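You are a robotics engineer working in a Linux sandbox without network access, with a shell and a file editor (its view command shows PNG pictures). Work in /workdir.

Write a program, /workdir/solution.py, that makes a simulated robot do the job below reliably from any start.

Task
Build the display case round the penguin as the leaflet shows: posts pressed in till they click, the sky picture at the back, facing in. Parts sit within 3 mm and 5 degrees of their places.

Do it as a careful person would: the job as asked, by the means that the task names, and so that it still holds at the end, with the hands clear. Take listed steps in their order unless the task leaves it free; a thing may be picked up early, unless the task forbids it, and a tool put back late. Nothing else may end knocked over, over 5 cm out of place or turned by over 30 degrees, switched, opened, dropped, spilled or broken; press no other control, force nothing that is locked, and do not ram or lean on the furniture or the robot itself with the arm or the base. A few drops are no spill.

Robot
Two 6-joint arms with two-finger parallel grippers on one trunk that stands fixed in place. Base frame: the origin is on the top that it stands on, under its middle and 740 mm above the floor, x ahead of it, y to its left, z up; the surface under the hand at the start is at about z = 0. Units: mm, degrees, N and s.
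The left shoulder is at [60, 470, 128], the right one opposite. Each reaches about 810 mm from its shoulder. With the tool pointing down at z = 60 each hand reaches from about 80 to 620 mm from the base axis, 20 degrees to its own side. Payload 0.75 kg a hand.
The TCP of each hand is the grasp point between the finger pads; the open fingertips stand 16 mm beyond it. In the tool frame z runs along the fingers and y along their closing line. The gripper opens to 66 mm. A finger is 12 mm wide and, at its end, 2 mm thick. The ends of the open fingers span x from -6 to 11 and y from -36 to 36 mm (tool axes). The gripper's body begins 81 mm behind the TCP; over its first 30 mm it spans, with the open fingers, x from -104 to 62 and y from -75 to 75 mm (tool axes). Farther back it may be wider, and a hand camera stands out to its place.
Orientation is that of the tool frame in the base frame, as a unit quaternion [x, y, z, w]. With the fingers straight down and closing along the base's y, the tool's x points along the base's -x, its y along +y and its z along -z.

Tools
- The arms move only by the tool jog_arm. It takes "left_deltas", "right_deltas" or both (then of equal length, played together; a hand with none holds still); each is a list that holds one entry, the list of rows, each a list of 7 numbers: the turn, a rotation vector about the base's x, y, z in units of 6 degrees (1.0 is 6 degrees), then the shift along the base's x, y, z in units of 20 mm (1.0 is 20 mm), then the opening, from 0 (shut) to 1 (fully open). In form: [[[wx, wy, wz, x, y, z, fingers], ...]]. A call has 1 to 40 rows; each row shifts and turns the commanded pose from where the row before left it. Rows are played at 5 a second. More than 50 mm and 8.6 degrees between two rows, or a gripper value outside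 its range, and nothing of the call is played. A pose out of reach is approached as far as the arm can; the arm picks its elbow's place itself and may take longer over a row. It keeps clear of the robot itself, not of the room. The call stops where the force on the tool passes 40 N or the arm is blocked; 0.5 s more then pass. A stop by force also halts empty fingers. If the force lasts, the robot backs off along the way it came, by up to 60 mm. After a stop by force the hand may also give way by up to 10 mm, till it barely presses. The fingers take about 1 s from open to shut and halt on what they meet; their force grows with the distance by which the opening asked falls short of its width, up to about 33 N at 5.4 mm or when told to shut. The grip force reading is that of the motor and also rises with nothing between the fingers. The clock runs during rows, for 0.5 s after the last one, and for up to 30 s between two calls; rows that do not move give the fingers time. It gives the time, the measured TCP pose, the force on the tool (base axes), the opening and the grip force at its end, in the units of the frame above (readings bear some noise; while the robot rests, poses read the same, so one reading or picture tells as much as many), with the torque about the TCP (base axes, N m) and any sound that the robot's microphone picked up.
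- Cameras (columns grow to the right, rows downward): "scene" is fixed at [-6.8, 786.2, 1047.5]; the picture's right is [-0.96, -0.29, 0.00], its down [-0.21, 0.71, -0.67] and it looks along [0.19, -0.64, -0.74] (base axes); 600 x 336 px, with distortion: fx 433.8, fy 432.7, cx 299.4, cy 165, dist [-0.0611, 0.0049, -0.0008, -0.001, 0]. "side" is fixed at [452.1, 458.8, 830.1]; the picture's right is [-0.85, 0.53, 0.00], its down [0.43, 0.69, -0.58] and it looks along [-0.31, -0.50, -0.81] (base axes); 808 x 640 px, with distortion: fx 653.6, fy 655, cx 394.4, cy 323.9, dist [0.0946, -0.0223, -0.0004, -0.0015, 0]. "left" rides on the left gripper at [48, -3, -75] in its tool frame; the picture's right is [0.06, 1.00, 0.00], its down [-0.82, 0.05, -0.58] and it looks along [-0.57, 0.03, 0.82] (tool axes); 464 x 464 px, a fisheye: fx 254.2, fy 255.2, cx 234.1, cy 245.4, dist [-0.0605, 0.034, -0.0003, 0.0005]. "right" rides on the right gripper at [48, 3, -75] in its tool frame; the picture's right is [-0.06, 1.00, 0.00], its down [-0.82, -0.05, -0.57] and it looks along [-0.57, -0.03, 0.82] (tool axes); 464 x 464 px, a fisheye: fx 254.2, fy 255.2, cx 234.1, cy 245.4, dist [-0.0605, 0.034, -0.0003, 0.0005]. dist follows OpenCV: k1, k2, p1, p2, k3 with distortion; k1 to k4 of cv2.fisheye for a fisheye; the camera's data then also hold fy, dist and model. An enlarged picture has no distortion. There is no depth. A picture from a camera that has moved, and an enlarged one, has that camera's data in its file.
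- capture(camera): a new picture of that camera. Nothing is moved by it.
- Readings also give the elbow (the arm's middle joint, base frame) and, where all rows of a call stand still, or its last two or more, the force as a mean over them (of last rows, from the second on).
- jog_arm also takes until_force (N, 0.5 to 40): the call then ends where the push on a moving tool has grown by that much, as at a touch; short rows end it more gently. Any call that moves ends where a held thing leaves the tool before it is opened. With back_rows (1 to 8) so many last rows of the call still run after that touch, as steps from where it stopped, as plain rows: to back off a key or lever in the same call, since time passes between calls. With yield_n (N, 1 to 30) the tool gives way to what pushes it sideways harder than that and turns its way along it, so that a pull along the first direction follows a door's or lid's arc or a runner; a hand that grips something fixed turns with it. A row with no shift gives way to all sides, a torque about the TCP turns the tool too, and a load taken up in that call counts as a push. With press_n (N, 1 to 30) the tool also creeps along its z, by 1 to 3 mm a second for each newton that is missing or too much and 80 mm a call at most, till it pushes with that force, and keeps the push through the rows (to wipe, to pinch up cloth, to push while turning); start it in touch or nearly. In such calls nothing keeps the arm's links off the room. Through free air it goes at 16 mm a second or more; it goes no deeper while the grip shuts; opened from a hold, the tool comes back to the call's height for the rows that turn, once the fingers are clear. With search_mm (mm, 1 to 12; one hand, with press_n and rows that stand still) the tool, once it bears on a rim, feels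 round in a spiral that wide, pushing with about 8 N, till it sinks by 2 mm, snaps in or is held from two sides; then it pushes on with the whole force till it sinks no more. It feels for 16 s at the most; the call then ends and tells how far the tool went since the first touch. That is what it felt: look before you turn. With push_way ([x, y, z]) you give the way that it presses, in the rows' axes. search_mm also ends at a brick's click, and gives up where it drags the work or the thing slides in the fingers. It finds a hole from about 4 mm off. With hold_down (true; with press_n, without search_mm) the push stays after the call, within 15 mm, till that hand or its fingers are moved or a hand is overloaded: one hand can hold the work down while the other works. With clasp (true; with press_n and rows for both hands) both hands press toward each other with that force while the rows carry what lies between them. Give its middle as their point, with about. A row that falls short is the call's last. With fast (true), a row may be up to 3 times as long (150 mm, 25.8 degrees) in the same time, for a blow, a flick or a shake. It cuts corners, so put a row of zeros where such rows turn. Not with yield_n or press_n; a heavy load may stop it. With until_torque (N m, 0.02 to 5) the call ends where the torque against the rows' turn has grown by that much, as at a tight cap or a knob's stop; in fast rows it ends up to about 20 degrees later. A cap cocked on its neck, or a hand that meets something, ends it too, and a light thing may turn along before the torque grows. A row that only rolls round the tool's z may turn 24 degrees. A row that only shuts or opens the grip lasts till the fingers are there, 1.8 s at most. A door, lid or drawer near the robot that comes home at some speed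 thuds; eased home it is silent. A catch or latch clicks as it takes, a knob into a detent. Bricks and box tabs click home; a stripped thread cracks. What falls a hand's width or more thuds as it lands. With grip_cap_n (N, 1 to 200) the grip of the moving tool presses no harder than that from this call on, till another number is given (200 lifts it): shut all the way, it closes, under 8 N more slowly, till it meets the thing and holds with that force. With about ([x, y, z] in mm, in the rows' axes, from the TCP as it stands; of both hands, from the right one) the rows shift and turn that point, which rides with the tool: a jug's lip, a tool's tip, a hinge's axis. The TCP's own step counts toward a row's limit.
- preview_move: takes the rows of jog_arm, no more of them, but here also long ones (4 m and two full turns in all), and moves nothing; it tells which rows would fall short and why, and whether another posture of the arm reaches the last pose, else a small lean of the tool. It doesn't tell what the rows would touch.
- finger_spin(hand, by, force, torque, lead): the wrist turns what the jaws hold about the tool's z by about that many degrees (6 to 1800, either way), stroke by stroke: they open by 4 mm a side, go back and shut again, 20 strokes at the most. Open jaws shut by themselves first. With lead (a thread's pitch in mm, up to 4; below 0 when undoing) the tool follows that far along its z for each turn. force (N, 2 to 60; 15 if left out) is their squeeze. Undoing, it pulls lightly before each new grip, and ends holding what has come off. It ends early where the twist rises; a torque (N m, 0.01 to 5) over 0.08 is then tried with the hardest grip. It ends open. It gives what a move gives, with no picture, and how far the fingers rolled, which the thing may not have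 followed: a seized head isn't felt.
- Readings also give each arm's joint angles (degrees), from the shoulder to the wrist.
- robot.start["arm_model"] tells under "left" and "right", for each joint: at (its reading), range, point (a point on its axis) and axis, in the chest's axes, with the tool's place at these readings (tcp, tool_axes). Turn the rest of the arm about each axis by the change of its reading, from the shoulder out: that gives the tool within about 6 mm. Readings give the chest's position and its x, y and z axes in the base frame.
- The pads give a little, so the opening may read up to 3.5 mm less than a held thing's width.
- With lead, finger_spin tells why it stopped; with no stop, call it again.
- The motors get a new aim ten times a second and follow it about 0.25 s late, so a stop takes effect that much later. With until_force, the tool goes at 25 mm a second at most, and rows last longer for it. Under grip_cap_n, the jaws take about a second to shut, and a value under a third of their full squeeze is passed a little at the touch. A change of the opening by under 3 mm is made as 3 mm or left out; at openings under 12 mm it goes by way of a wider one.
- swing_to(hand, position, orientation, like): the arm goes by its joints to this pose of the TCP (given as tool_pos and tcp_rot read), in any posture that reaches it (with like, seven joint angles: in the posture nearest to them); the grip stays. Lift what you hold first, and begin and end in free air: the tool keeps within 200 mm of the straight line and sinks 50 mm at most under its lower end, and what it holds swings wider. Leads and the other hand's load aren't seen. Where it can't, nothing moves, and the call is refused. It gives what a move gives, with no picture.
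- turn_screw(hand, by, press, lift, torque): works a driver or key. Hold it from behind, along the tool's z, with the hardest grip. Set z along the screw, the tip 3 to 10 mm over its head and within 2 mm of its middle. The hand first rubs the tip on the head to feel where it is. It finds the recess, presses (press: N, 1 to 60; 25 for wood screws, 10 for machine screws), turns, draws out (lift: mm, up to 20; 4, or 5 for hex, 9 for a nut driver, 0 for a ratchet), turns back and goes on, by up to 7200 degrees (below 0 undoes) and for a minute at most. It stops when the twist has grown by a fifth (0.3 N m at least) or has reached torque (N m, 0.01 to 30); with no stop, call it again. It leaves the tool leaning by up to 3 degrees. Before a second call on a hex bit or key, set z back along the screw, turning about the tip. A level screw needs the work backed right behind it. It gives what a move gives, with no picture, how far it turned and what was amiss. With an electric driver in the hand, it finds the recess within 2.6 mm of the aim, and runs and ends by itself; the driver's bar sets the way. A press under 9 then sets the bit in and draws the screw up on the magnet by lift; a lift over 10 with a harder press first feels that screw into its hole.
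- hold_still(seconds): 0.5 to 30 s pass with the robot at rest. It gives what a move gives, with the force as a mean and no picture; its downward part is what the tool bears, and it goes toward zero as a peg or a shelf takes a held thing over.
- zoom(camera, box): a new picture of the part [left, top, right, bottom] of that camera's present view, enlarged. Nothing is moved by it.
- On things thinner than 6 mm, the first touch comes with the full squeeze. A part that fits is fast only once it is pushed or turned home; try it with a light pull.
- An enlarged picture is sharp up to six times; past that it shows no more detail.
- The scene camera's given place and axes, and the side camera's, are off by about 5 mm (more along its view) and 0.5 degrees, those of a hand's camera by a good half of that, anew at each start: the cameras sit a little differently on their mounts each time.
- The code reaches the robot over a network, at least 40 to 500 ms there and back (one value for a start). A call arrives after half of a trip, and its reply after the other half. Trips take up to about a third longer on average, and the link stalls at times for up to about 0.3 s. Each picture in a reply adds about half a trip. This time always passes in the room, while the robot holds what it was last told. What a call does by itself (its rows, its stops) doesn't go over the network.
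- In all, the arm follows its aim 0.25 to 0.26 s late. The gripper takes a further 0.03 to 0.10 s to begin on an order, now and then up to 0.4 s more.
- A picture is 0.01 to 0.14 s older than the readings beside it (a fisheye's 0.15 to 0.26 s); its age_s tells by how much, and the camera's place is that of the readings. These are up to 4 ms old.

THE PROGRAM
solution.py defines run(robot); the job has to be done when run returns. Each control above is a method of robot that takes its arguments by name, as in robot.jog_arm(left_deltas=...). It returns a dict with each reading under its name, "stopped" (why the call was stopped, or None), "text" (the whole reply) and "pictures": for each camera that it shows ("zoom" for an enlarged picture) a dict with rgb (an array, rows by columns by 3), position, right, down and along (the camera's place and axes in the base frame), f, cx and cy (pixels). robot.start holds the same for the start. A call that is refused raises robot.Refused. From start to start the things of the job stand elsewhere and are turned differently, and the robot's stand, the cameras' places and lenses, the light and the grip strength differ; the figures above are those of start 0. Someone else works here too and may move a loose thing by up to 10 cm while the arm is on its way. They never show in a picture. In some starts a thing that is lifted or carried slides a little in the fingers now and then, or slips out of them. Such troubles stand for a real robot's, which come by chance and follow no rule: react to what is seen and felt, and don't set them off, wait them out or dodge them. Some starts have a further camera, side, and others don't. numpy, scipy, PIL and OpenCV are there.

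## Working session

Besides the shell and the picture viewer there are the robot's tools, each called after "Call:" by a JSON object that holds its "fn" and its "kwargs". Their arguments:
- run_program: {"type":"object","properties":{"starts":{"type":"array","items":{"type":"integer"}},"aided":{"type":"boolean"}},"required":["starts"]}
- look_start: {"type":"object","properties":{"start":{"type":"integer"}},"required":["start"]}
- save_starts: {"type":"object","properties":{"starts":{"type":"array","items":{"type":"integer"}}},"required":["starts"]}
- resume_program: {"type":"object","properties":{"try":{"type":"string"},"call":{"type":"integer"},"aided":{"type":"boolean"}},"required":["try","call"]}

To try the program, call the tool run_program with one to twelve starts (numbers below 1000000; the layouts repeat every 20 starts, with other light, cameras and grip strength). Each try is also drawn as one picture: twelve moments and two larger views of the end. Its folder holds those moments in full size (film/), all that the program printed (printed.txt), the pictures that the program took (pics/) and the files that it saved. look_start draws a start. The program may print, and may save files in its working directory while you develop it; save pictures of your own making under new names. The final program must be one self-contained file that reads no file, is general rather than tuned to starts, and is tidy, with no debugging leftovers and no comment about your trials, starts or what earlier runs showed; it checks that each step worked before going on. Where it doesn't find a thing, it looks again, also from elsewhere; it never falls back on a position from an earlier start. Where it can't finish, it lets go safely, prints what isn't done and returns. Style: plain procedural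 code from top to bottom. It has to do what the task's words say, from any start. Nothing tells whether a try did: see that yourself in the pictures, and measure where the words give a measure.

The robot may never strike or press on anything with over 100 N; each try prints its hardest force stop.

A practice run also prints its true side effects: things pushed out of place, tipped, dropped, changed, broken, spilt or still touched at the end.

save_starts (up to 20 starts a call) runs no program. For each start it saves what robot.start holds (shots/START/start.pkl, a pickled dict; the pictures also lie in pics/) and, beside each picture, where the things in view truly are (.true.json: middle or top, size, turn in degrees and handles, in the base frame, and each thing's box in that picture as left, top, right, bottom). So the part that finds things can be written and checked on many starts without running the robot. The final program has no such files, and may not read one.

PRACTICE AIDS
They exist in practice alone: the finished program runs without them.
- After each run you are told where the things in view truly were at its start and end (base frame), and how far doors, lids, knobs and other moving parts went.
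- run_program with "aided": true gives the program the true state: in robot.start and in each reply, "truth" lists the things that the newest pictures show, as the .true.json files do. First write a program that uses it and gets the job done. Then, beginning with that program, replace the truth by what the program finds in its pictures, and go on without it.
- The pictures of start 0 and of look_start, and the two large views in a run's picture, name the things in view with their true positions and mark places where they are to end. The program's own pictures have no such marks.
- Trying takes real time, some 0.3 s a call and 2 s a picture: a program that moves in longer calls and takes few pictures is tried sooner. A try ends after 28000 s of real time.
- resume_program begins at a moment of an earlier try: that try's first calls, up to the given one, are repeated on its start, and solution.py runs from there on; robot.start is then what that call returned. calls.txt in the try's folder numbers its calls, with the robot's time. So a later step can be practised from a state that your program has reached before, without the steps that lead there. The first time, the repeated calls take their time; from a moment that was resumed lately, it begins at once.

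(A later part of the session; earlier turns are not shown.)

View /workdir/dev/t.png

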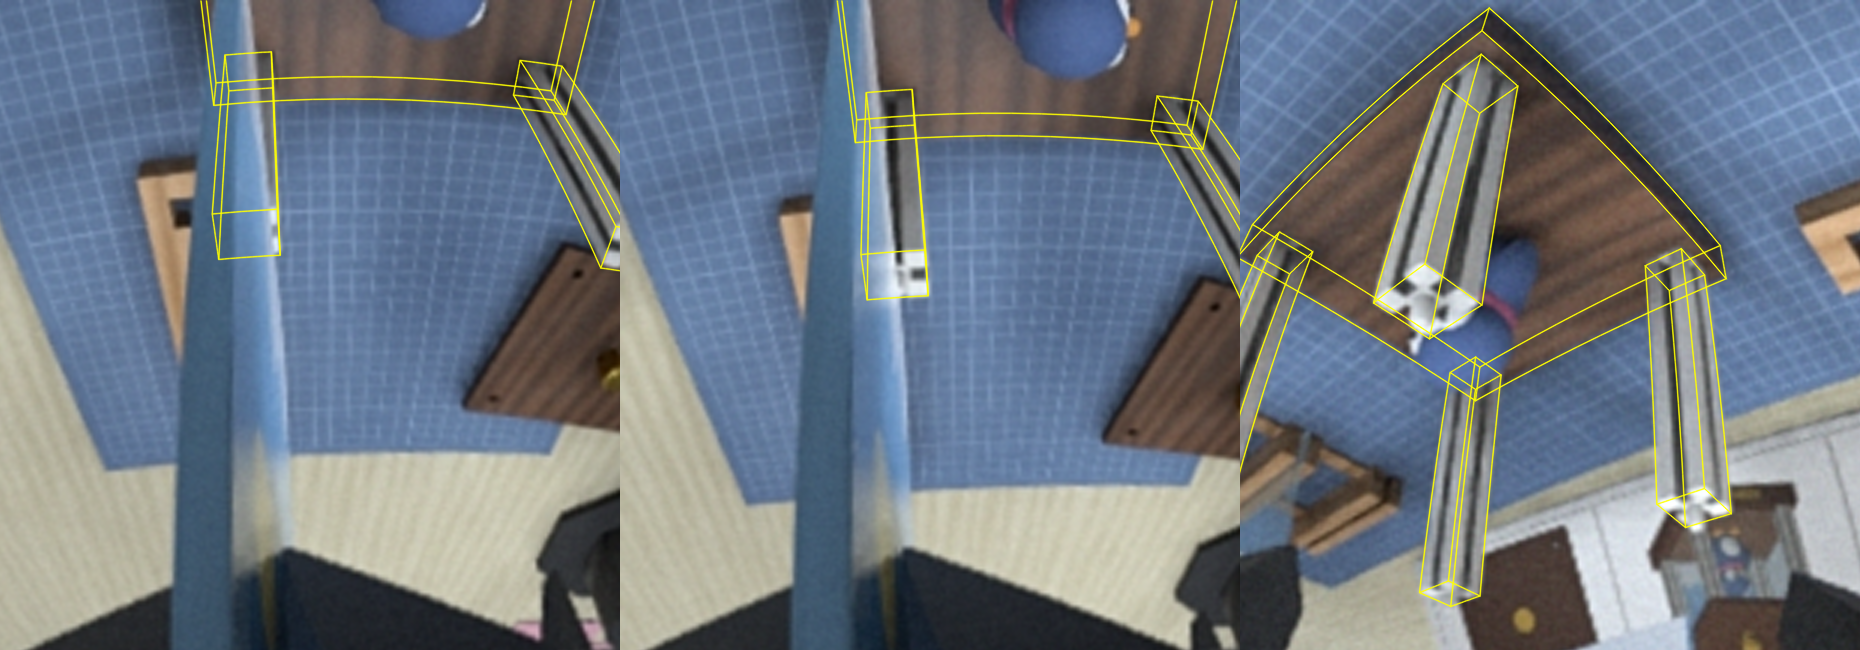

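```bash
cd /workdir/src; ls -la; wc -l *.py; cat mk; cat a_base.py
```

```text
total 132
drwxr-xr-x 5 agent agent  4096 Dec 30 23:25 .
drwxr-xr-x 8 agent agent  4096 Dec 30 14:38 ..
-rw-r--r-- 1 agent agent 20199 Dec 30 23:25 a_base.py
-rw-r--r-- 1 agent agent 12566 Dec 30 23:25 b_arm.py
-rw-r--r-- 1 agent agent  7761 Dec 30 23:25 c_posts.py
-rw-r--r-- 1 agent agent  9940 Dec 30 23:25 d_panes.py
-rw-r--r-- 1 agent agent  5145 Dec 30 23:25 e_lid.py
-rw-r--r-- 1 agent agent  2763 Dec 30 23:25 f_job.py
-rwxr-xr-x 1 agent agent   390 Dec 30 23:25 mk
drwxr-xr-x 2 agent agent  4096 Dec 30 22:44 old1
drwxr-xr-x 2 agent agent  4096 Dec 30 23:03 old2
drwxr-xr-x 2 agent agent  4096 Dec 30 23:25 old3
-rw-r--r-- 1 agent agent  2816 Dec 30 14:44 x1.py
-rw-r--r-- 1 agent agent  2357 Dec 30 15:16 x2.py
-rw-r--r-- 1 agent agent   560 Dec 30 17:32 x3.py
-rw-r--r-- 1 agent agent   872 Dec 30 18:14 x4.py
-rw-r--r-- 1 agent agent   424 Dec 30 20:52 x5.py
-rw-r--r-- 1 agent agent  1396 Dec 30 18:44 x6.py
-rw-r--r-- 1 agent agent   169 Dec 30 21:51 x7.py
-rw-r--r-- 1 agent agent  1058 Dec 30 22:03 x8.py
-rw-r--r-- 1 agent agent   897 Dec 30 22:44 x9.py
-rw-r--r-- 1 agent agent  2088 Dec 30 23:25 z_debug.py
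  423 a_base.py
  302 b_arm.py
  198 c_posts.py
  229 d_panes.py
  137 e_lid.py
   77 f_job.py
   74 x1.py
   74 x2.py
   14 x3.py
   22 x4.py
   12 x5.py
   28 x6.py
    6 x7.py
   27 x8.py
   23 x9.py
   65 z_debug.py
 1711 total
#!/bin/bash
# mk [extra.py] : debug build ; mk final : stripped build
cd /workdir/src
if [ "$1" = final ]; then cat a_base.py b_arm.py c_posts.py d_panes.py e_lid.py f_job.py | grep -vE '^\s*(say|tell|note|trace|record)\(|# debug$' > ../solution.py
else cat a_base.py b_arm.py c_posts.py d_panes.py e_lid.py f_job.py z_debug.py $1 > ../solution.py; fi
python3 ../dev/lint.py ../solution.py
"""Builds the display case round the penguin: four posts, the sky pane, three clear panes, the lid.

The joint readings are too coarse for fits this close, so the hands' cameras steer. The work board's
grid tells each hand where it is, and while one hand holds a part, the other watches from the side.
"""
from contextlib import suppress
from types import SimpleNamespace

import cv2
import numpy as np
from scipy.ndimage import gaussian_filter1d
from scipy.spatial.transform import Rotation

# The kit, in mm, in the work board's frame: origin on the table under the plinth's middle,
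# x toward the case's back, z up. A box is (x0, y0, z0, x1, y1, z1).
BOARD = (-130, -340, 0, 170, 340, 9)
PLINTH = (-66, -66, 9, 66, 66, 31)
PENGUIN = (-28, -32, 31, 26, 32, 98)
POST_RACK = (60, 103, 9, 100, 312, 25)
RACKED_POSTS = [(80, y) for y in (290, 235, 180, 125)]
RACKED_PANES = [(x, -215) for x in (95, 35, -25, -85)]
RAILS = [(x - 12, y - 45, 9, x + 12, y + 45, 31) for x, y in RACKED_PANES]
CROSS_BARS = [(-85, y - 6, 9, 95, y + 6, 13) for y in (-249, -181)]
SOCKETS = [(52, -52), (-52, -52), (-52, 52), (52, 52)]
SET_POSTS = [(x - 8, y - 8, 31, x + 8, y + 8, 141) for x, y in SOCKETS]
TINT = (120, 142, 132)


class Trouble(Exception):
    """A step did not work."""


# ---------------------------------------------------------------- frames

def frame(at=(0, 0, 0), turn=(0, 0, 0)):
    """A 4 x 4 pose from a place and a rotation vector in radians."""
    pose = np.eye(4)
    pose[:3, :3] = cv2.Rodrigues(np.array(turn, float))[0]
    pose[:3, 3] = at
    return pose


def shift(x=0, y=0, z=0):
    return frame((x, y, z))


def spin(x=0, y=0, z=0):
    return frame(turn=np.radians([x, y, z]))


def inverse(pose):
    back = np.eye(4)
    back[:3, :3] = pose[:3, :3].T
    back[:3, 3] = -pose[:3, :3].T @ pose[:3, 3]
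    return back


def apply(pose, points):
    return np.asarray(points, float) @ pose[:3, :3].T + pose[:3, 3]


def gap(goal, pose):
    """The turn (radians) and the shift that take pose to goal."""
    turn = Rotation.from_matrix(goal[:3, :3] @ pose[:3, :3].T).as_rotvec()
    return np.r_[turn, goal[:3, 3] - pose[:3, 3]]


def aim(at, heading, tilt):
    """A tool pose whose fingers lean by tilt from straight down toward the heading."""
    return shift(*at) @ spin(z=heading) @ spin(y=180 - tilt)


def yaw_of(pose):
    return np.degrees(np.arctan2(pose[1, 0], pose[0, 0]))


# ---------------------------------------------------------------- pictures

def project(view, points):
    """Pixels of points given in the camera's axes."""
    if view.dist is None:
        scale = 1 / np.maximum(points[..., 2], 1e-3)
    else:
        radius = np.hypot(points[..., 0], points[..., 1]) + 1e-9
        angle = np.arctan2(radius, points[..., 2])
        scale = angle * np.polyval([*view.dist[::-1], 1], angle ** 2) / radius
    return points[..., :2] * scale[..., None] * view.focal + view.centre


def pixels_of(view, points):
    return project(view, apply(inverse(view.pose), points))


def make_view(picture):
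    pose = shift(*picture["position"])
    axes = np.c_[picture["right"], picture["down"], picture["along"]]
    pose[:3, :3] = Rotation.from_matrix(axes).as_matrix()
    return SimpleNamespace(
        image=np.asarray(picture["rgb"], np.float32), pose=pose, given=pose,
        focal=np.array([picture["f"], picture.get("fy", picture["f"])]),
        centre=np.array([picture["cx"], picture["cy"]]) - 0.5,
        dist=picture["dist"] if picture.get("model") == "fisheye" else None)


def sample(image, pixels):
    rows = pixels.reshape(len(pixels), -1, 2).astype(np.float32)
    parts = [cv2.remap(image, rows[i:i + 30000], None, cv2.INTER_LINEAR)
             for i in range(0, len(rows), 30000)]
    return np.concatenate(parts).reshape(pixels.shape[:-1] + image.shape[2:])


def smooth(view):
    return cv2.GaussianBlur(view.image, (0, 0), 0.8)


def blueness(rgb):
    return (rgb[..., 2] - rgb[..., 0]) / (rgb[..., 2] + rgb[..., 0] + 10)


# ---------------------------------------------------------------- fitting edge models
# A model is a list of (kind, edges). Each edge piece is three vectors: its middle, half of its
# length, and the way across it from the thing to its surroundings.

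def edge(start, end, outward, step):
    start, end = np.array(start, float), np.array(end, float)
    count = max(1, round(np.linalg.norm(end - start) / step))
    middles = start + (np.arange(count)[:, None] + 0.5) / count * (end - start)
    return np.stack(np.broadcast_arrays(middles, (end - start) * 0.4 / count, np.array(outward, float)), 1)


def rim(x0, y0, x1, y1, z, step):
    return np.concatenate([edge((x0, y0, z), (x1, y0, z), (0, -1, 0), step),
                           edge((x0, y1, z), (x1, y1, z), (0, 1, 0), step),
                           edge((x0, y0, z), (x0, y1, z), (-1, 0, 0), step),
                           edge((x1, y0, z), (x1, y1, z), (1, 0, 0), step)])


def outline(box, eye, step, radius=0.0):
    """The edges that bound a box with rounded edges as seen from eye."""
    corners = np.array(box, float).reshape(2, 3)
    pieces = [np.zeros((0, 3, 3))]
    for along in range(3):
        i, j = (along + 1) % 3, (along + 2) % 3
        for side_i, side_j in ((-1, -1), (-1, 1), (1, -1), (1, 1)):
            start = corners[0].copy()
            start[i], start[j] = corners[int(side_i > 0), i], corners[int(side_j > 0), j]
            sight = eye - start
            if (sight[i] * side_i > 0) == (sight[j] * side_j > 0):
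                continue
            outward = np.zeros(3)
            outward[i], outward[j] = side_i * abs(sight[j]), side_j * abs(sight[i])
            outward /= np.linalg.norm(outward)
            start[[i, j]] -= radius * np.array([side_i, side_j])
            start += radius * outward
            end = start.copy()
            end[along] = corners[1, along]
            pieces.append(edge(start, end, outward, step))
    return np.concatenate(pieces)


def hidden(points, eye, boxes, margin=0.0):
    """Which points have one of the boxes between them and the eye."""
    boxes = np.array(boxes, float)
    sight = eye - points
    sight = np.where(np.abs(sight) < 1e-6, 1e-6, sight)
    low = (boxes[:, None, :3] - margin - points) / sight
    high = (boxes[:, None, 3:] + margin - points) / sight
    enter, leave = np.minimum(low, high).max(2), np.maximum(low, high).min(2)
    return ((leave > np.maximum(enter, 0)) & (enter < 1)).any(0)


def match(view, pose, kind, edges, reach):
    """Looks across each edge piece for its like in the picture, up to reach mm away.

    Gives the pieces' places, how their pixels move with them, the offsets found in pixels
    (nan for none), the pixels per mm and which pieces could have been seen.
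    """
    to_camera = inverse(view.pose) @ pose
    points = apply(to_camera, edges[:, 0])
    pixels = project(view, points)
    inside = ((points[:, 2] > 0.3 * np.linalg.norm(points, axis=1)) & (pixels > 3).all(1)
              & (pixels < np.array(view.image.shape[1::-1]) - 4).all(1))
    if not inside.any():
        return None
    edges, points, pixels = edges[inside], points[inside], pixels[inside]
    slope = np.stack([project(view, points + 0.01 * axis) - pixels for axis in to_camera[:3, :3].T], 2) * 100
    along = np.einsum("nij,nj->ni", slope, edges[:, 1])
    across = along[:, ::-1] * [-1, 1] / (np.linalg.norm(along, axis=1)[:, None] + 1e-9)
    scale = np.einsum("ni,nij,nj->n", across, slope, edges[:, 2])
    across, scale = across * np.sign(scale)[:, None], np.abs(scale)
    pitch = scale * reach / 12 if kind == "grid" else np.maximum(scale * reach / 12, 0.25)
    steps = np.arange(-16.0, 17)
    probes = (pixels[:, None, None] + (pitch[:, None] * steps)[:, :, None, None] * across[:, None, None]
              + np.linspace(-1, 1, 7)[:, None] * along[:, None, None])
    profile = sample(view.image, probes).mean(2)
    level = profile.mean((1, 2))[:, None] + 10
    lit = cv2.erode(profile.max(2), np.ones((1, 9))) > (40 if kind in ("grid", "on blue") else -1)
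    seen = lit[:, 16]
    if kind == "grid":
        seen = seen & (blueness(profile)[:, 6:-6].min(1) > 0.03) & (scale > 0.55)
        bend = gaussian_filter1d(profile[..., :2].mean(2), 2.2, axis=1, order=2, mode="nearest")
        strength, need = -12 * bend / level * seen[:, None], 0.008
    else:
        rise = 5 * gaussian_filter1d(profile, 2, axis=1, order=1, mode="nearest") / level[..., None]
        untinted = gaussian_filter1d(profile, 2, axis=1, mode="nearest") - TINT
        untinted /= np.linalg.norm(untinted, axis=2, keepdims=True) + 1
        strength, need = {"on blue": (rise[..., 2] - rise[..., 0], 0.06),
                          "tinted": ((rise * untinted).sum(2), 4 / level),
                          "walnut": (rise[..., 2], 0.1),
                          "dark": (rise.mean(2), 0.06),
                          "light": (-rise.mean(2), 0.04),
                          "any": (np.linalg.norm(rise, axis=2), 5 / level)}[kind]
    before, here, after = strength[:, :-2], strength[:, 1:-1], strength[:, 2:]
    peak = (here > before) & (here >= after) & (here > need) & lit[:, 1:-1]
    best = np.where(peak, here * np.exp(-0.5 * (steps[1:-1] / 9) ** 2), 0).argmax(1)
    before, here, after = (part[np.arange(len(best)), best] for part in (before, here, after))
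    offset = (steps[best + 1] + 0.5 * (before - after) / (before - 2 * here + after - 1e-12)) * pitch
    offset[~peak.any(1)] = np.nan
    response = np.einsum("ni,nij->nj", across, slope) @ pose[:3, :3].T
    return apply(pose, edges[:, 0]), response, offset, scale, seen, np.c_[pixels, across]


def fit(pose, views, model, pivot, spread, reaches):
    """Moves a model from pose till its edges lie on those in the views.

    spread tells how far it may move, in its own axes: three turns about the pivot in degrees and
    three shifts in mm. The result tells for edges and grid lines how many were found in place
    and what share that is.
    """
    prior, axes = pose, np.kron(np.eye(2), pose[:3, :3])
    firmness = axes @ np.diag((np.repeat([np.degrees(1), 1], 3) / spread) ** 2) @ axes.T
    for reach in reaches:
        found = [(kind, match(view, pose, kind, edges, min(reach, 4.5) if kind == "grid" else reach), view)
                 for view in views for kind, edges in model(apply(inverse(pose), view.pose[:3, 3]), reach)]
        found = [entry for entry in found if entry[1] is not None]
        if not found:
            return SimpleNamespace(pose=pose, edges=0, edge_share=0, lines=0, line_share=0)
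        points, response, offset, scale, seen = (np.concatenate([entry[1][k] for entry in found]) for k in range(5))
        grid = np.concatenate([np.full(len(entry[1][0]), entry[0] == "grid") for entry in found])
        hit = ~np.isnan(offset)
        jacobian = np.c_[np.cross(points - pivot, response), response][hit]
        noise = np.hypot(np.where(grid, 0.2, 0.45), np.where(grid, 0.12, 0.15) * scale)[hit]
        moved = gap(pose @ inverse(prior) @ shift(*pivot), shift(*pivot))
        step = np.zeros(6)
        for slack in (0.5, 0.3, 0.18, 0.1, 0.06, 0.06):
            width = np.hypot(noise, slack * reach * scale[hit])
            weight = (1 + ((offset[hit] - jacobian @ step) / width / 2) ** 2) ** -2 / width ** 2
            normal = jacobian.T @ (jacobian * weight[:, None]) + firmness
            step = np.linalg.solve(normal, jacobian.T @ (weight * offset[hit]) - firmness @ moved)
        pose = frame(pivot + step[3:], step[:3]) @ shift(*-np.asarray(pivot)) @ pose
    good = hit.copy()
    good[hit] = np.abs(offset[hit] - jacobian @ step) < 2.5 * noise
    return SimpleNamespace(
        pose=pose,
        found=found,  # debug
        edges=(good & ~grid).sum(), edge_share=(good & ~grid).sum() / max(1, (seen & ~grid).sum()),
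        lines=(good & grid).sum(), line_share=(good & grid).sum() / max(1, (seen & grid).sum()))


def change_of(view, before):
    """How much each pixel differs, from 0 to 1, between two pictures taken from one place.
    Colour counts for more than brightness, which exposure and shadows change."""
    ratio = np.log((smooth(view) + 20) / (smooth(before) + 20))
    ratio -= np.median(ratio[before.image.mean(2) > 70], axis=0)
    brightness = ratio.mean(2, keepdims=True)
    return np.tanh(np.linalg.norm(ratio - 0.85 * brightness, axis=2) ** 2 / 0.06 ** 2)


def greyness(view):
    """How much each pixel looks like bare metal, from 0 to 1."""
    return np.clip(1.8 - np.abs(blueness(smooth(view)) + 0.03) / 0.06, 0, 1)


def find_slid(pose, tool, model, marked):
    """Where a held part has slid and swung to in the fingers.

    marked pairs views with images that are 1 where the part may be and 0 elsewhere.
    """
    ahead = np.cross(tool[:3, 1], (0, 0, 1))
    shifts = np.array([along * ahead + (0, 0, up) for along in range(-8, 9) for up in range(-26, 9)])
    outlines = [model(apply(inverse(pose), view.pose[:3, 3]), 0)[0][1] for view, _ in marked]
    guesses = []
    for swing in range(-14, 15):
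        swung = tool @ spin(y=swing) @ inverse(tool) @ pose
        scores = -0.002 * (np.linalg.norm(shifts, axis=1) + abs(swing))
        for (view, mark), edges in zip(marked, outlines):
            for way in (-3, -1.2, 1.2, 3):
                points = apply(swung, edges[:, 0] + way * edges[:, 2]) + shifts[:, None]
                scores -= np.sign(way) * sample(mark, pixels_of(view, points)).mean(1) / 2
        guesses.append((scores.max(), shift(*shifts[scores.argmax()]) @ swung))
    return max(guesses, key=lambda guess: guess[0])[1]


def square_guesses(view, height, count):
    """The likeliest poses of a walnut square, 132 mm wide, whose top is at this height."""
    steps = np.arange(-450.0, 451, 3)
    grid = np.stack(np.meshgrid(steps, steps, [0], indexing="ij"), -1)[:, :, 0]
    image = smooth(view)
    guesses = []
    for yaw in range(-44, 45, 4):
        plane = shift(*view.pose[:2, 3], height) @ spin(z=yaw)
        red, green, blue = np.moveaxis(sample(image, pixels_of(view, apply(plane, grid))), 2, 0)
        brown = np.clip((red - green) / (red + green + 20) / 0.06, 0, 1)
        scores = 2 * cv2.blur(brown, (40, 40))
        for axis, line in ((0, (42, 1)), (1, (1, 42))):
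            for side in (1, -1):
                rise = np.tanh(3 * np.log((np.roll(blue, -2 * side, axis) + 20) / (blue + 20))) * brown
                scores += np.roll(cv2.blur(rise, line), -21 * side, axis)
        for _ in range(count):
            best = np.unravel_index(scores.argmax(), scores.shape)
            guesses.append((scores[best], plane @ shift(*grid[best])))
            scores[np.linalg.norm(grid - grid[best], axis=2) < 60] = 0
    chosen = []
    for _, pose in sorted(guesses, key=lambda guess: -guess[0]):
        if all(np.linalg.norm(gap(pose, other)[3:]) > 30 for other in chosen):
            chosen.append(pose)
    return chosen[:count]


# ---------------------------------------------------------------- the board and the fingers

GRID = np.concatenate([edge((x, -330, 9), (x, 330, 9), (1, 0, 0), 10) for x in range(-120, 161, 10)]
                      + [edge((-120, y, 9), (160, y, 9), (0, 1, 0), 10) for y in range(-330, 331, 10)])
GRID[:, 1] *= 0.75
FINGER = [((9.6, -1.6, 13.9), (11.7, 15.3, -9.5), (0.7, 0, 0.7)),
          ((-3.5, 0.25, 14), (-20.7, 5.1, -34.5), (0, -1, 0)),
          ((6, 0, 16.4), (-1, 0, 16.4), (0, -1, 0))]


def plinth_edges(eye):
    """The plinth's outline in the case's frame, but for the foot of a side that is barely in sight."""
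    edges = outline(PLINTH, eye, 8, 0.6)
    beyond = ((eye - edges[:, 0]) * np.sign(edges[:, 0]) * (np.abs(edges[:, 1]) < 0.1))[:, :2].sum(1)
    edges = edges[(edges[:, 0, 2] > 11) | (beyond > 0.35 * eye[2])]
    return edges[~hidden(edges[:, 0] + 1.5 * edges[:, 2], eye, [PLINTH, PENGUIN])]


def board_model(case):
    """The board's rim, racks and grid lines, with the plinth standing at case."""
    wood = [POST_RACK, *RAILS]

    def model(eye, reach):
        case_eye = apply(inverse(case), eye)

        def in_sight(edges, offset, margin):
            points = edges[:, 0] + offset * edges[:, 2]
            return edges[~(hidden(points, eye, wood + CROSS_BARS, margin)
                           | hidden(apply(inverse(case), points), case_eye, [PLINTH, PENGUIN], margin))]

        plinth = plinth_edges(case_eye) @ case[:3, :3].T
        plinth[:, 0] += case[:3, 3]
        edges = np.concatenate([rim(*BOARD[:2], *BOARD[3:], 8) * [[1], [1], [-1]]]
                               + [outline(box, eye, 8, 0.6) for box in wood])
        return [("on blue", in_sight(edges, 1.5, 0)),
                ("grid", in_sight(GRID, 0, 2)) if reach < 5 else ("walnut", in_sight(plinth, 1.5, 0))]

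    return model


def board_guesses(view, edges, span, count):
    """The likeliest poses of the board, judged by where the picture is blue and where not."""
    blue = np.clip((blueness(view.image) - 0.04) / 0.08, -1, 1) * (view.image.max(2) > 50)
    blue = cv2.GaussianBlur(blue.astype(np.float32), (0, 0), 1)
    eye = view.pose[:3, 3]
    points = np.concatenate([edges[:, 0] + way * edges[:, 2] for way in (-9, -4, 4, 9)])
    weights = np.repeat([-1, -1, 1, 1], len(edges)) / np.linalg.norm(points - eye, axis=1)
    steps = np.linspace(-span, span, 2 * round(span / 6) + 1)
    shifts = np.stack(np.meshgrid(steps, steps, [-10, 0, 10]), -1).reshape(-1, 3)
    guesses = []
    for yaw in (-8, -4, 0, 4, 8):
        turned = shift(*eye) @ spin(z=yaw) @ shift(*-eye)
        scores = np.concatenate([sample(blue, pixels_of(view, apply(turned, points) + part[:, None])) @ weights
                                 for part in np.array_split(shifts, len(shifts) // 500 + 1)])
        for _ in range(2):
            best = shifts[scores.argmax()]
            guesses.append((scores.max(), shift(*best) @ turned))
            scores[np.linalg.norm((shifts - best)[:, :2], axis=1) < 14] = -np.inf
    return [pose for _, pose in sorted(guesses, key=lambda guess: -guess[0])[:count]]


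def board_found(view, model, result):
    """Whether the grid fits, and the edges fit better than they would one square further on."""
    if result.lines < 100 or result.line_share < 0.25 or result.edges < 30 or result.edge_share < 0.4:
        return False
    eye = apply(inverse(result.pose), view.pose[:3, 3])
    parts = model(eye, 10)
    lead = 0 if np.linalg.norm((eye - view.pose[:3, 3])[:2]) < 4 else 5
    for axis in np.eye(3)[:2]:
        counts = []
        for step in (0, 10, -10):
            found = [match(view, result.pose @ shift(*axis * step), kind, edges[np.abs(edges[:, 1] @ axis) < 1], 3)
                     for kind, edges in parts]
            counts.append(sum(((np.abs(each[2]) < 0.7 + each[3]) & (each[3] > 0.4)).sum() for each in found if each))
        if counts[0] - max(counts[1:]) < lead:
            return False
    return True


def find_board(view, case, span):
    """Where the board is in the frame that the view's pose is given in; None if it isn't seen."""
    eye, model = view.pose[:3, 3], board_model(case)
    spread, wide = (4, 4, 4, 10, 10, 10), (20, 14, 8, 5, 4, 3, 2)
    if span == 0:
        for reaches in ((7, 5, 4, 2), wide):
            result = fit(np.eye(4), [view], model, eye, spread, reaches)
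            if board_found(view, model, result):
                return result
    edges = np.concatenate([edges for _, edges in model(eye, 10)])[::2]
    results = [fit(guess, [view], model, eye, spread, wide) for guess in board_guesses(view, edges, max(span, 42), 4)]
    result = max(results, key=lambda each: each.edges * each.edge_share * each.line_share)
    return result if board_found(view, model, result) else None


def finger_model(width):
    """The outline of the finger ends in the tool's frame."""
    pieces = []
    for side in (1, -1):
        mirror = np.array([1, side, 1])
        for start, end, outward in FINGER:
            pieces.append(edge((np.array(start) + [0, width / 2, 0]) * mirror,
                               (np.array(end) + [0, width / 2, 0]) * mirror, outward * mirror, 3))
    edges = np.concatenate(pieces)
    return lambda eye, reach: [("dark", edges)]
```

```bash
cd /workdir/src; cat b_arm.py
```

```text
# ---------------------------------------------------------------- the arms
# A hand's true pose in the board's frame is its joint readings, corrected by what its camera
# last saw, run through the arm's model. Moves place the held part, or the TCP of an empty hand.
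# A hand's origin is the pose that its part was taken from, and None while it is empty.

JOINTS = [0, 1, 3, 4, 5, 6]
DOWN = (0, 0, -1)
EMPTY = 0.7
FRICTION = np.radians([0.17, 0.75, 0.4, 0.2, 0.25, 0.18])
STIFFNESS = 1000 * np.array([100, 190, 300, 50, 100, 15])


def forward(hand, angles):
    """The tool's pose at these joint angles, and how it moves with each of them."""
    chain, axes, points = np.eye(4), [], []
    for axis, point, turn in zip(hand.axes, hand.points, angles - hand.zero):
        axes.append(chain[:3, :3] @ axis)
        points.append(apply(chain, point))
        chain = chain @ frame(point, axis * turn) @ shift(*-point)
    tool = chain @ hand.tool
    return tool, np.c_[axes, np.cross(axes, tool[:3, 3] - points)].T


def backward(hand, pose):
    """The joint angles, near the present ones, that put the tool at this pose."""
    angles = hand.angles.copy()
    for _ in range(40):
        tool, jacobian = forward(hand, angles)
        step = np.linalg.solve(jacobian, gap(pose, tool))
        angles += step * min(1, 0.3 / (np.abs(step).max() + 1e-12))
        if np.abs(step).max() < 1e-6:
            return angles
    raise Trouble(f"a place is out of the {hand.name} hand's reach")


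def read_pose(reply, name):
    pose = shift(*reply[name + "_tool_pos"])
    pose[:3, :3] = Rotation.from_quat(reply[name + "_tcp_rot"]).as_matrix()
    return pose


def listen(hand, reply):
    hand.kit.clicked |= "snap" in str(reply.get("heard"))


def take_readings(hand, reply):
    hand.angles = np.radians(reply[hand.name + "_joint angles"])[JOINTS]
    hand.angles = backward(hand, read_pose(reply, hand.name))
    hand.width = reply[hand.name + "_gripper_width"]
    hand.force = np.array(reply[hand.name + "_wrist_force"])
    listen(hand, reply)
    record(hand, reply)


def make_hand(robot, name, kit):
    start = robot.start
    model, chest = start["arm_model"][name], np.array(start["chest position"])
    tool = shift(*(model["tcp"] + chest))
    tool[:3, :3] = Rotation.from_matrix(np.transpose(model["tool_axes"])).as_matrix()
    axes = np.array(model["axis"])[JOINTS]
    hand = SimpleNamespace(
        robot=robot, name=name, side=1 if name == "left" else -1, kit=kit,
        tool=tool, zero=np.radians(model["at"])[JOINTS],
        axes=axes / np.linalg.norm(axes, axis=1)[:, None], points=np.array(model["point"])[JOINTS] + chest,
        mount=inverse(read_pose(start, name)) @ make_view(start["pictures"][name]).given,
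        shoulder=np.array(model["point"][1]) + chest, board=shift(300), error=np.zeros(6), sag=np.zeros(6),
        opening=1.0, held=np.eye(4), origin=None)
    take_readings(hand, start)
    hand.command = hand.angles.copy()
    return hand


def tool_of(hand):
    return inverse(hand.board) @ forward(hand, hand.angles + hand.error)[0]


def pose_of(hand):
    return tool_of(hand) @ hand.held


def angles_for(hand, pose):
    return backward(hand, hand.board @ pose @ inverse(hand.held)) - hand.error


def stretch(hand, tool):
    """How far the wrist is from the shoulder with the tool at this pose."""
    return np.linalg.norm(apply(hand.board @ tool, (0, 0, -200)) - hand.shoulder)


def play(hand, rows):
    """Plays rows of (turn in radians, shift in mm); tells whether nothing stopped them."""
    rows = [[*map(float, np.degrees(row[:3]) / 6), *map(float, row[3:] / 20), hand.opening] for row in rows]
    reply = hand.robot.jog_arm(**{hand.name + "_deltas": [rows]})
    take_readings(hand, reply)
    if reply["stopped"]:
        take_readings(hand, hand.robot.hold_still(seconds=1))
        hand.command = hand.angles + hand.sag
    if hand.origin is not None and hand.width < EMPTY:
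        release(hand, 40)
        raise Trouble(f"a part has slipped out of the {hand.name} hand")
    return not reply["stopped"]


def drive(hand, command, speed=60, rest=0):
    """Takes the motors' aim to these joint angles along a straight line; tells whether it got there."""
    way = gap(forward(hand, command)[0], forward(hand, hand.command)[0])
    span = max(np.linalg.norm(way[3:]), 250 * np.linalg.norm(way[:3]))
    count = max(2, int(np.ceil(5 * span / speed)))
    shares = np.ones(count) if count < 5 else np.r_[0.4, 0.8, np.ones(count - 3), 0.7, 0.4, 0.2]
    rows = [way * share / shares.sum() for share in shares] + [np.zeros(6)] * rest
    hand.command = command
    return all(play(hand, rows[first:first + 40]) for first in range(0, len(rows), 40))


def move(hand, goal, speed=150):
    """Goes through free air in one stroke, allowing for the joints' sag and friction."""
    angles = angles_for(hand, goal)
    push = np.clip(2 * (angles - hand.angles), -FRICTION, FRICTION)
    if not drive(hand, angles + hand.sag + push, speed, rest=1):
        raise Trouble(f"the {hand.name} hand was stopped on its way")
    lag = hand.command - hand.angles
    hand.sag = np.clip(hand.sag + np.clip(lag - hand.sag - push, -FRICTION / 2, FRICTION / 2),
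                       lag - FRICTION, lag + FRICTION)


def nudge(hand, by, turn=(0, 0, 0), point=(0, 0, 0)):
    """Shifts the motors' aim and turns it about a point of the held part.

    The shoulder has much friction, so its aim jumps most of that when it has to turn back.
    """
    aimed = inverse(hand.board) @ forward(hand, hand.command + hand.error)[0] @ hand.held
    place = apply(aimed, point)
    command = angles_for(hand, frame(place + by, turn) @ shift(*-place) @ aimed)
    wish = command[1] - hand.command[1]
    if abs(wish) > 0.001:
        slack = np.sign(wish) * (command - hand.angles - hand.sag)[1]
        command[1] += np.sign(wish) * max(0, 0.85 * FRICTION[1] - slack)
    drive(hand, command)
    if hand.force[2] < 3.5:
        lag = hand.command - hand.angles
        hand.sag = np.clip(hand.sag, lag - FRICTION, lag + FRICTION)


def miss_of(hand, goal, point=(0, 0, 0)):
    """The turn still worth making and the shift that a point of the part lacks to its goal."""
    miss = gap(goal @ shift(*point), pose_of(hand) @ shift(*point))
    return miss[:3] - np.clip(miss[:3], -0.004, 0.004), miss[3:]


def glide(hand, goal, way, stride=2.5, point=(0, 0, 0), limit=6):
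    """Creeps along a way to the goal, steering all the while; tells whether it got there.

    Joints that keep turning one way follow small corrections, while joints at rest stick.
    It gives up where the hand is borne up by more than limit newtons, or stays behind its aim.
    """
    way = np.array(way) / np.linalg.norm(way)
    ahead, load = 0, 0
    turn, miss = miss_of(hand, goal, point)
    while miss @ way > 0.6:
        before = miss @ way
        step = min(stride, max(1.2, 0.45 * before))
        aside = 0.5 * (miss - before * way)
        nudge(hand, step * way + aside * min(1, step / (np.linalg.norm(aside) + 1e-9)), 0.5 * turn, point)
        turn, miss = miss_of(hand, goal, point)
        ahead = max(0, ahead + step - (before - miss @ way))
        load = 0.3 * load + 0.7 * hand.force[2]
        trace("glide", hand, goal, point, ahead)
        if load > limit or ahead > 25:
            return False
    return True


def bear_down(hand, angles, force, point=(0, 0, 0)):
    """Aims the soft joints so that, from these angles, a point of the part pushes straight down."""
    tool, jacobian = forward(hand, angles)
    push = np.array([0, 0, -force])
    lever = tool[:3, :3] @ apply(hand.held, point)
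    drive(hand, angles + hand.sag + jacobian.T @ np.r_[np.cross(lever, push), push] / STIFFNESS)


def peck(hand, goal, point, tries):
    """Glides a point of the part down to its goal. While it lands on a rim, it eases off and
    aims at the next of the tries, which are sideways shifts. Tells whether it got there."""
    for x, y in tries:
        if glide(hand, goal @ shift(x, y), DOWN, 1.6, point, 5):
            return True
        say("peck")
        bear_down(hand, hand.angles, 0)
        nudge(hand, (0, 0, 4))
    return False


def grip(hand, width, rows):
    hand.opening = width / 66
    play(hand, [np.zeros(6)] * rows)


def clasp(hand, part, hold, width):
    """Shuts the fingers on a part of this pose and width; tells whether they hold it."""
    grip(hand, 0, 4)
    trace("taken", hand, part @ hold, (0, 0, 0), hand.reply[hand.name + "_grasp_force"])
    if not max(EMPTY, width - 3.5) < hand.width < width + 1.5:
        grip(hand, width + 24, 4)
        return False
    hand.held, hand.origin = inverse(hold), tool_of(hand) @ inverse(hold)
    return True


def release(hand, width):
    hand.held, hand.origin = np.eye(4), None
    grip(hand, width, 4)


def snapshot(hand):
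    reply = hand.robot.capture(camera=hand.name)
    listen(hand, reply)
    view = make_view(reply["pictures"][hand.name])
    view.pose = tool_of(hand) @ hand.mount
    return view


def close_up(hand, view, points):
    """An enlarged picture of these points, taken from where view was."""
    pixels = pixels_of(view, points)
    size = np.array(view.image.shape[1::-1])
    half = min(max(np.ptp(pixels, axis=0).max() / 2 + 8, size.min() / 12), size.min() / 2 - 1)
    middle = np.clip((pixels.min(0) + pixels.max(0)) / 2, half, size - half)
    box = [int(round(side)) for side in (*(middle - half), *(middle + half))]
    enlarged = make_view(hand.robot.zoom(camera=hand.name, box=box)["pictures"]["zoom"])
    enlarged.pose = view.pose @ inverse(view.given) @ enlarged.given
    return enlarged


def sight_board(hand, spans):
    """A view that shows the board, and the board's fit in it. The board is sought as far afield as
    each of the spans in turn, and the hand rises after each picture that fails."""
    for span in spans:
        view = snapshot(hand)
        board = find_board(view, hand.kit.case, span)
        if board is not None:
            return view, board
        say("LOST", span)
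        note("lost", hand, view)
        move(hand, shift(z=20) @ pose_of(hand), 60)
    raise Trouble(f"the {hand.name} hand's camera does not see the board")


def look(hand, *details):
    """Takes a picture, and a close-up of each set of points, and learns from the board in them
    where the hand truly is. Gives the views."""
    wide, board = sight_board(hand, (0, 108, 108))
    views, eye = [wide, *(close_up(hand, wide, points) for points in details)], wide.pose[:3, 3]
    if details:
        board = fit(board.pose, views, board_model(hand.kit.case), eye, (1, 1, 1, 3, 3, 3), (2, 1.5))
    for view in views:
        view.pose = inverse(board.pose) @ view.pose
    moved = (eye - wide.pose[:3, 3])[:2]
    if np.linalg.norm(moved) > 40:
        say("BOARD MOVED", moved)
        for each in hand.kit.hands:
            each.board = each.board @ shift(*moved)
    hand.error = backward(hand, hand.board @ wide.pose @ inverse(hand.mount)) - hand.angles
    for view in views:  # debug
        note("look", hand, view, board)
    return views


def calibrate(hand):
    """Finds how the camera sits beside the fingers and where the board lies."""
    for _ in range(5):
        view = snapshot(hand)
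        view.pose = hand.mount
        fingers = fit(np.eye(4), [view], finger_model(hand.width), np.zeros(3), (0.3, 0.3, 0.3, 4, 4, 4),
                      (8, 8, 6, 4, 3, 2, 1.5))
        say("fingers", round(fingers.edge_share, 2))
        if fingers.edge_share >= 0.75:
            break
        move(hand, shift(-15, 25 * hand.side, 10) @ pose_of(hand))
    else:
        raise Trouble(f"the {hand.name} hand's camera does not make out its fingers")
    hand.mount = inverse(fingers.pose) @ hand.mount
    view, board = sight_board(hand, (108, 108, 156, 156))
    note("calibrate", hand, view, board)
    camera = inverse(board.pose) @ view.pose
    x, y, _ = (hand.board @ view.pose)[:3, 3] - camera[:3, 3]
    hand.board = shift(x, y)
    hand.error = backward(hand, hand.board @ camera @ inverse(hand.mount)) - hand.angles


def park(hand):
    """Rises and goes to the hand's own side. From there an empty hand overlooks the case."""
    spot = np.array([0, 230 * hand.side, 275])
    rise = spot[2] - tool_of(hand)[2, 3]
    if rise > 0:
        move(hand, shift(z=rise) @ pose_of(hand), 80)
    if hand.origin is None:
        grip(hand, 66, 1)
        move(hand, aim(spot, -90 * hand.side, 10))
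    else:
        move(hand, shift(*spot - tool_of(hand)[:3, 3]) @ pose_of(hand))
```

```bash
cd /workdir/src; cat c_posts.py
```

```text
# ---------------------------------------------------------------- the plinth

def watch(hand, place, heading):
    """Sends an empty hand to look down at a place on the case from its own side."""
    move(hand, shift(*apply(hand.kit.case, place)) @ spin(z=-heading * hand.side) @ aim((-135, 0, 85), 0, 38))


def fit_plinth(guess, *views):
    result = fit(guess, views, lambda eye, reach: [("walnut", plinth_edges(eye))], guess[:3, 3],
                 (0.01, 0.01, 5, 5, 5, 0.01), (14, 10, 6, 4, 2.5, 1.5)[2 * (len(views) - 1):])
    tell("case", result, guess)
    return result


def find_case(hand):
    """Seeks the plinth, which stands loose, all round its last place; tells whether it is seen."""
    kit = hand.kit
    view = look(hand)[0]
    guesses = [kit.case] + [guess @ shift(z=-31) for guess in square_guesses(view, 31, 5)]
    results = [fit_plinth(guess, view) for guess in guesses if np.linalg.norm(gap(guess, kit.case)[3:]) < 120]
    result = max(results, key=lambda each: each.edges * each.edge_share)
    if result.edges < 20 or result.edge_share < 0.5:
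        return False
    kit.case = result.pose
    return True


def see_case(hand, *points):
    """Follows small shifts of the plinth. Gives a close-up of it and of the points."""
    kit = hand.kit
    corners = apply(kit.case, [(x, y, z) for x in (-70, 70) for y in (-70, 70) for z in (9, 70)])
    view = look(hand, [*corners, *points])[1]
    result = fit_plinth(kit.case, view)
    if result.edges < 15 or result.edge_share < 0.55:
        raise Trouble("the plinth is not to be seen")
    kit.case = result.pose
    return view


# ---------------------------------------------------------------- the posts
# A post's frame has its origin in the middle of its foot.

POST_HOLD = aim((0, 0, 95), -90, 42) @ shift(z=-10)
POST_LEAN = spin(x=-4.5, y=-4.5)


def post_model(eye, reach):
    """The lower part of a post: its outline and, if one faces the eye, a groove."""
    body = outline((-8, -8, 0, 8, 8, 124), eye, 4, 0.5)
    bearing = np.degrees(np.arctan2(eye[1], eye[0]))
    facing = 90 * round(bearing / 90)
    groove = np.concatenate([edge((8, 2.2 * side, 16), (8, 2.2 * side, 72), (0, side, 0), 8) for side in (1, -1)])
    model = [("any", body[body[:, 0, 2] < 72])]
    return model + [("dark", groove @ spin(z=facing)[:3, :3].T)] * int(abs(bearing - facing) < 15)


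def see_held_post(hand, other):
    """Finds, from both hands' cameras, how the post sits in the fingers; tells whether it could."""
    ends = [(0, 0, -25), (0, 0, 75)]
    views = [see_case(other, *apply(pose_of(hand), ends)), look(hand, apply(pose_of(hand), ends))[1]]
    hand.kit.case = fit_plinth(hand.kit.case, *views).pose
    tool = tool_of(hand)
    guess = find_slid(tool @ inverse(POST_HOLD), tool, post_model, [(view, greyness(view)) for view in views])
    result = fit(guess, views, post_model, apply(guess, (0, 0, 90)), (1.5, 0.5, 0.4, 0.4, 1.5, 1.5), (3, 2, 1.2, 0.8))
    tell("post", result, tool @ inverse(POST_HOLD))
    note("post", hand, None, result)
    if result.edge_share < 0.65:
        return False
    hand.held = inverse(tool) @ result.pose
    return True


def take_post(hand, place):
    post = shift(*place, 9)
    hold = post @ POST_HOLD
    for _ in range(3):
        move(hand, shift(0, 30, 80) @ hold)
        look(hand)
        grip(hand, 40, 1)
        move(hand, shift(0, 20, 24) @ hold, 80)
        look(hand)
        glide(hand, hold, (0, -20, -24), 6)
        grip(hand, 14, 4)
        if clasp(hand, post, POST_HOLD, 16):
            move(hand, shift(z=35) @ post, 40)
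            move(hand, shift(z=152) @ post)
            return
    raise Trouble("a post is not in its rack")


def enter_socket(hand, socket):
    """Dips the low corner of a leaning post into the socket and slides it, barely pressing, into
    the socket's corner, where the foot drops in; tells whether it did."""
    above = socket @ shift(1.3, -0.9, 0) @ POST_LEAN
    if np.linalg.norm(miss_of(hand, above)[1][:2]) > 5:
        return False
    glide(hand, above, DOWN, 3, limit=5)
    for _ in range(12):
        turn, miss = miss_of(hand, socket @ shift(-0.3, 0.7, 0) @ POST_LEAN)
        if miss[2] > 3:
            return glide(hand, socket @ shift(0.3, 0.2, -7) @ POST_LEAN, DOWN, 1.6, limit=9)
        nudge(hand, (*0.6 * miss[:2], np.clip(0.3 * (hand.force[2] - 5.5), -1, 0.6)), 0.3 * turn)
        trace("slide", hand, socket @ POST_LEAN)
    return False


def press_post(hand, socket):
    """Sets an entered post upright and presses it down till it clicks or slides in the fingers."""
    for _ in range(8):
        turn, miss = miss_of(hand, socket)
        if np.abs(turn).max() < 0.008:
            break
        nudge(hand, np.array([0, 0, -1.0 if miss[2] < 11 else 0]), 0.6 * turn)
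        trace("right", hand, socket)
    for force in range(6, 37, 3):
        upright = shift(*-miss_of(hand, socket)[1]) @ socket
        bear_down(hand, angles_for(hand, upright), force)
        trace("press", hand, socket, (0, 0, 0), force)
        if hand.kit.clicked or miss_of(hand, socket)[1][2] > 17 or hand.force[2] > 32:
            break
    bear_down(hand, hand.angles, 0)


def press_from_above(hand, socket):
    """Presses a post with the fingertips on either side of its peg."""
    tips = (0, 0, 16)
    on_top = socket @ aim((0, 0, 110), -90, 25) @ shift(z=-16)
    move(hand, shift(z=45) @ on_top, 80)
    grip(hand, 10, 5)
    look(hand)
    glide(hand, shift(z=-3) @ on_top, DOWN, 3, tips, 4)
    for force in range(9, 37, 3):
        bear_down(hand, hand.angles, force, tips)
        trace("top", hand, on_top, tips, force)
        if hand.kit.clicked or hand.force[2] > 32:
            break
    bear_down(hand, hand.angles, 0)
    move(hand, shift(0, 20, 60) @ pose_of(hand), 80)


def stands_in(hand, other, socket):
    """Whether the held post is seen to stand in the socket."""
    if not see_held_post(hand, other):
        return False
    x, y, z = (inverse(hand.kit.case @ socket) @ pose_of(hand))[:3, 3]
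    return np.hypot(x, y) < 2.5 and z < -5


def set_post(hand, other, socket):
    """Puts the held post in a socket, presses it down and lets go."""
    kit = hand.kit
    move(hand, kit.case @ shift(socket[0, 3], max(socket[1, 3], 0), 161))
    see_case(other)
    look(hand)
    for _ in range(4):
        move(hand, kit.case @ socket @ shift(z=42) @ POST_LEAN, 100)
        if not see_held_post(hand, other):
            say("NOT SEEN")
            move(other, shift(z=15) @ pose_of(other))
            continue
        glide(hand, kit.case @ socket @ shift(1.3, -0.9, 15) @ POST_LEAN, DOWN, 5)
        if see_held_post(hand, other) and enter_socket(hand, kit.case @ socket):
            with suppress(Trouble):
                press_post(hand, kit.case @ socket)
            if kit.clicked or hand.origin is None or stands_in(hand, other, socket):
                break
        say("NOT IN")
    else:
        raise Trouble("a post does not go into its socket")
    say("clicked", kit.clicked)
    release(hand, 40)
    move(hand, shift(0, 20, 90) @ pose_of(hand), 80)


def watch_socket(hand, socket):
    x, y, _ = socket[:3, 3]
    watch(hand, (x, y, 120), 105 if x > 0 and y > 0 else 62)


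def fit_post(left, right, place, socket):
    say("POST", socket[:2, 3])
    watch_socket(right, socket)
    if left.origin is None:
        left.kit.clicked = False
        take_post(left, place)
    set_post(left, right, socket)


def check_post(left, right, socket):
    """Makes sure that a post has clicked."""
    if not left.kit.clicked:
        watch_socket(right, socket)
        see_case(right)
        press_from_above(left, left.kit.case @ socket)
    if not left.kit.clicked:
        raise Trouble("a post does not click")
```

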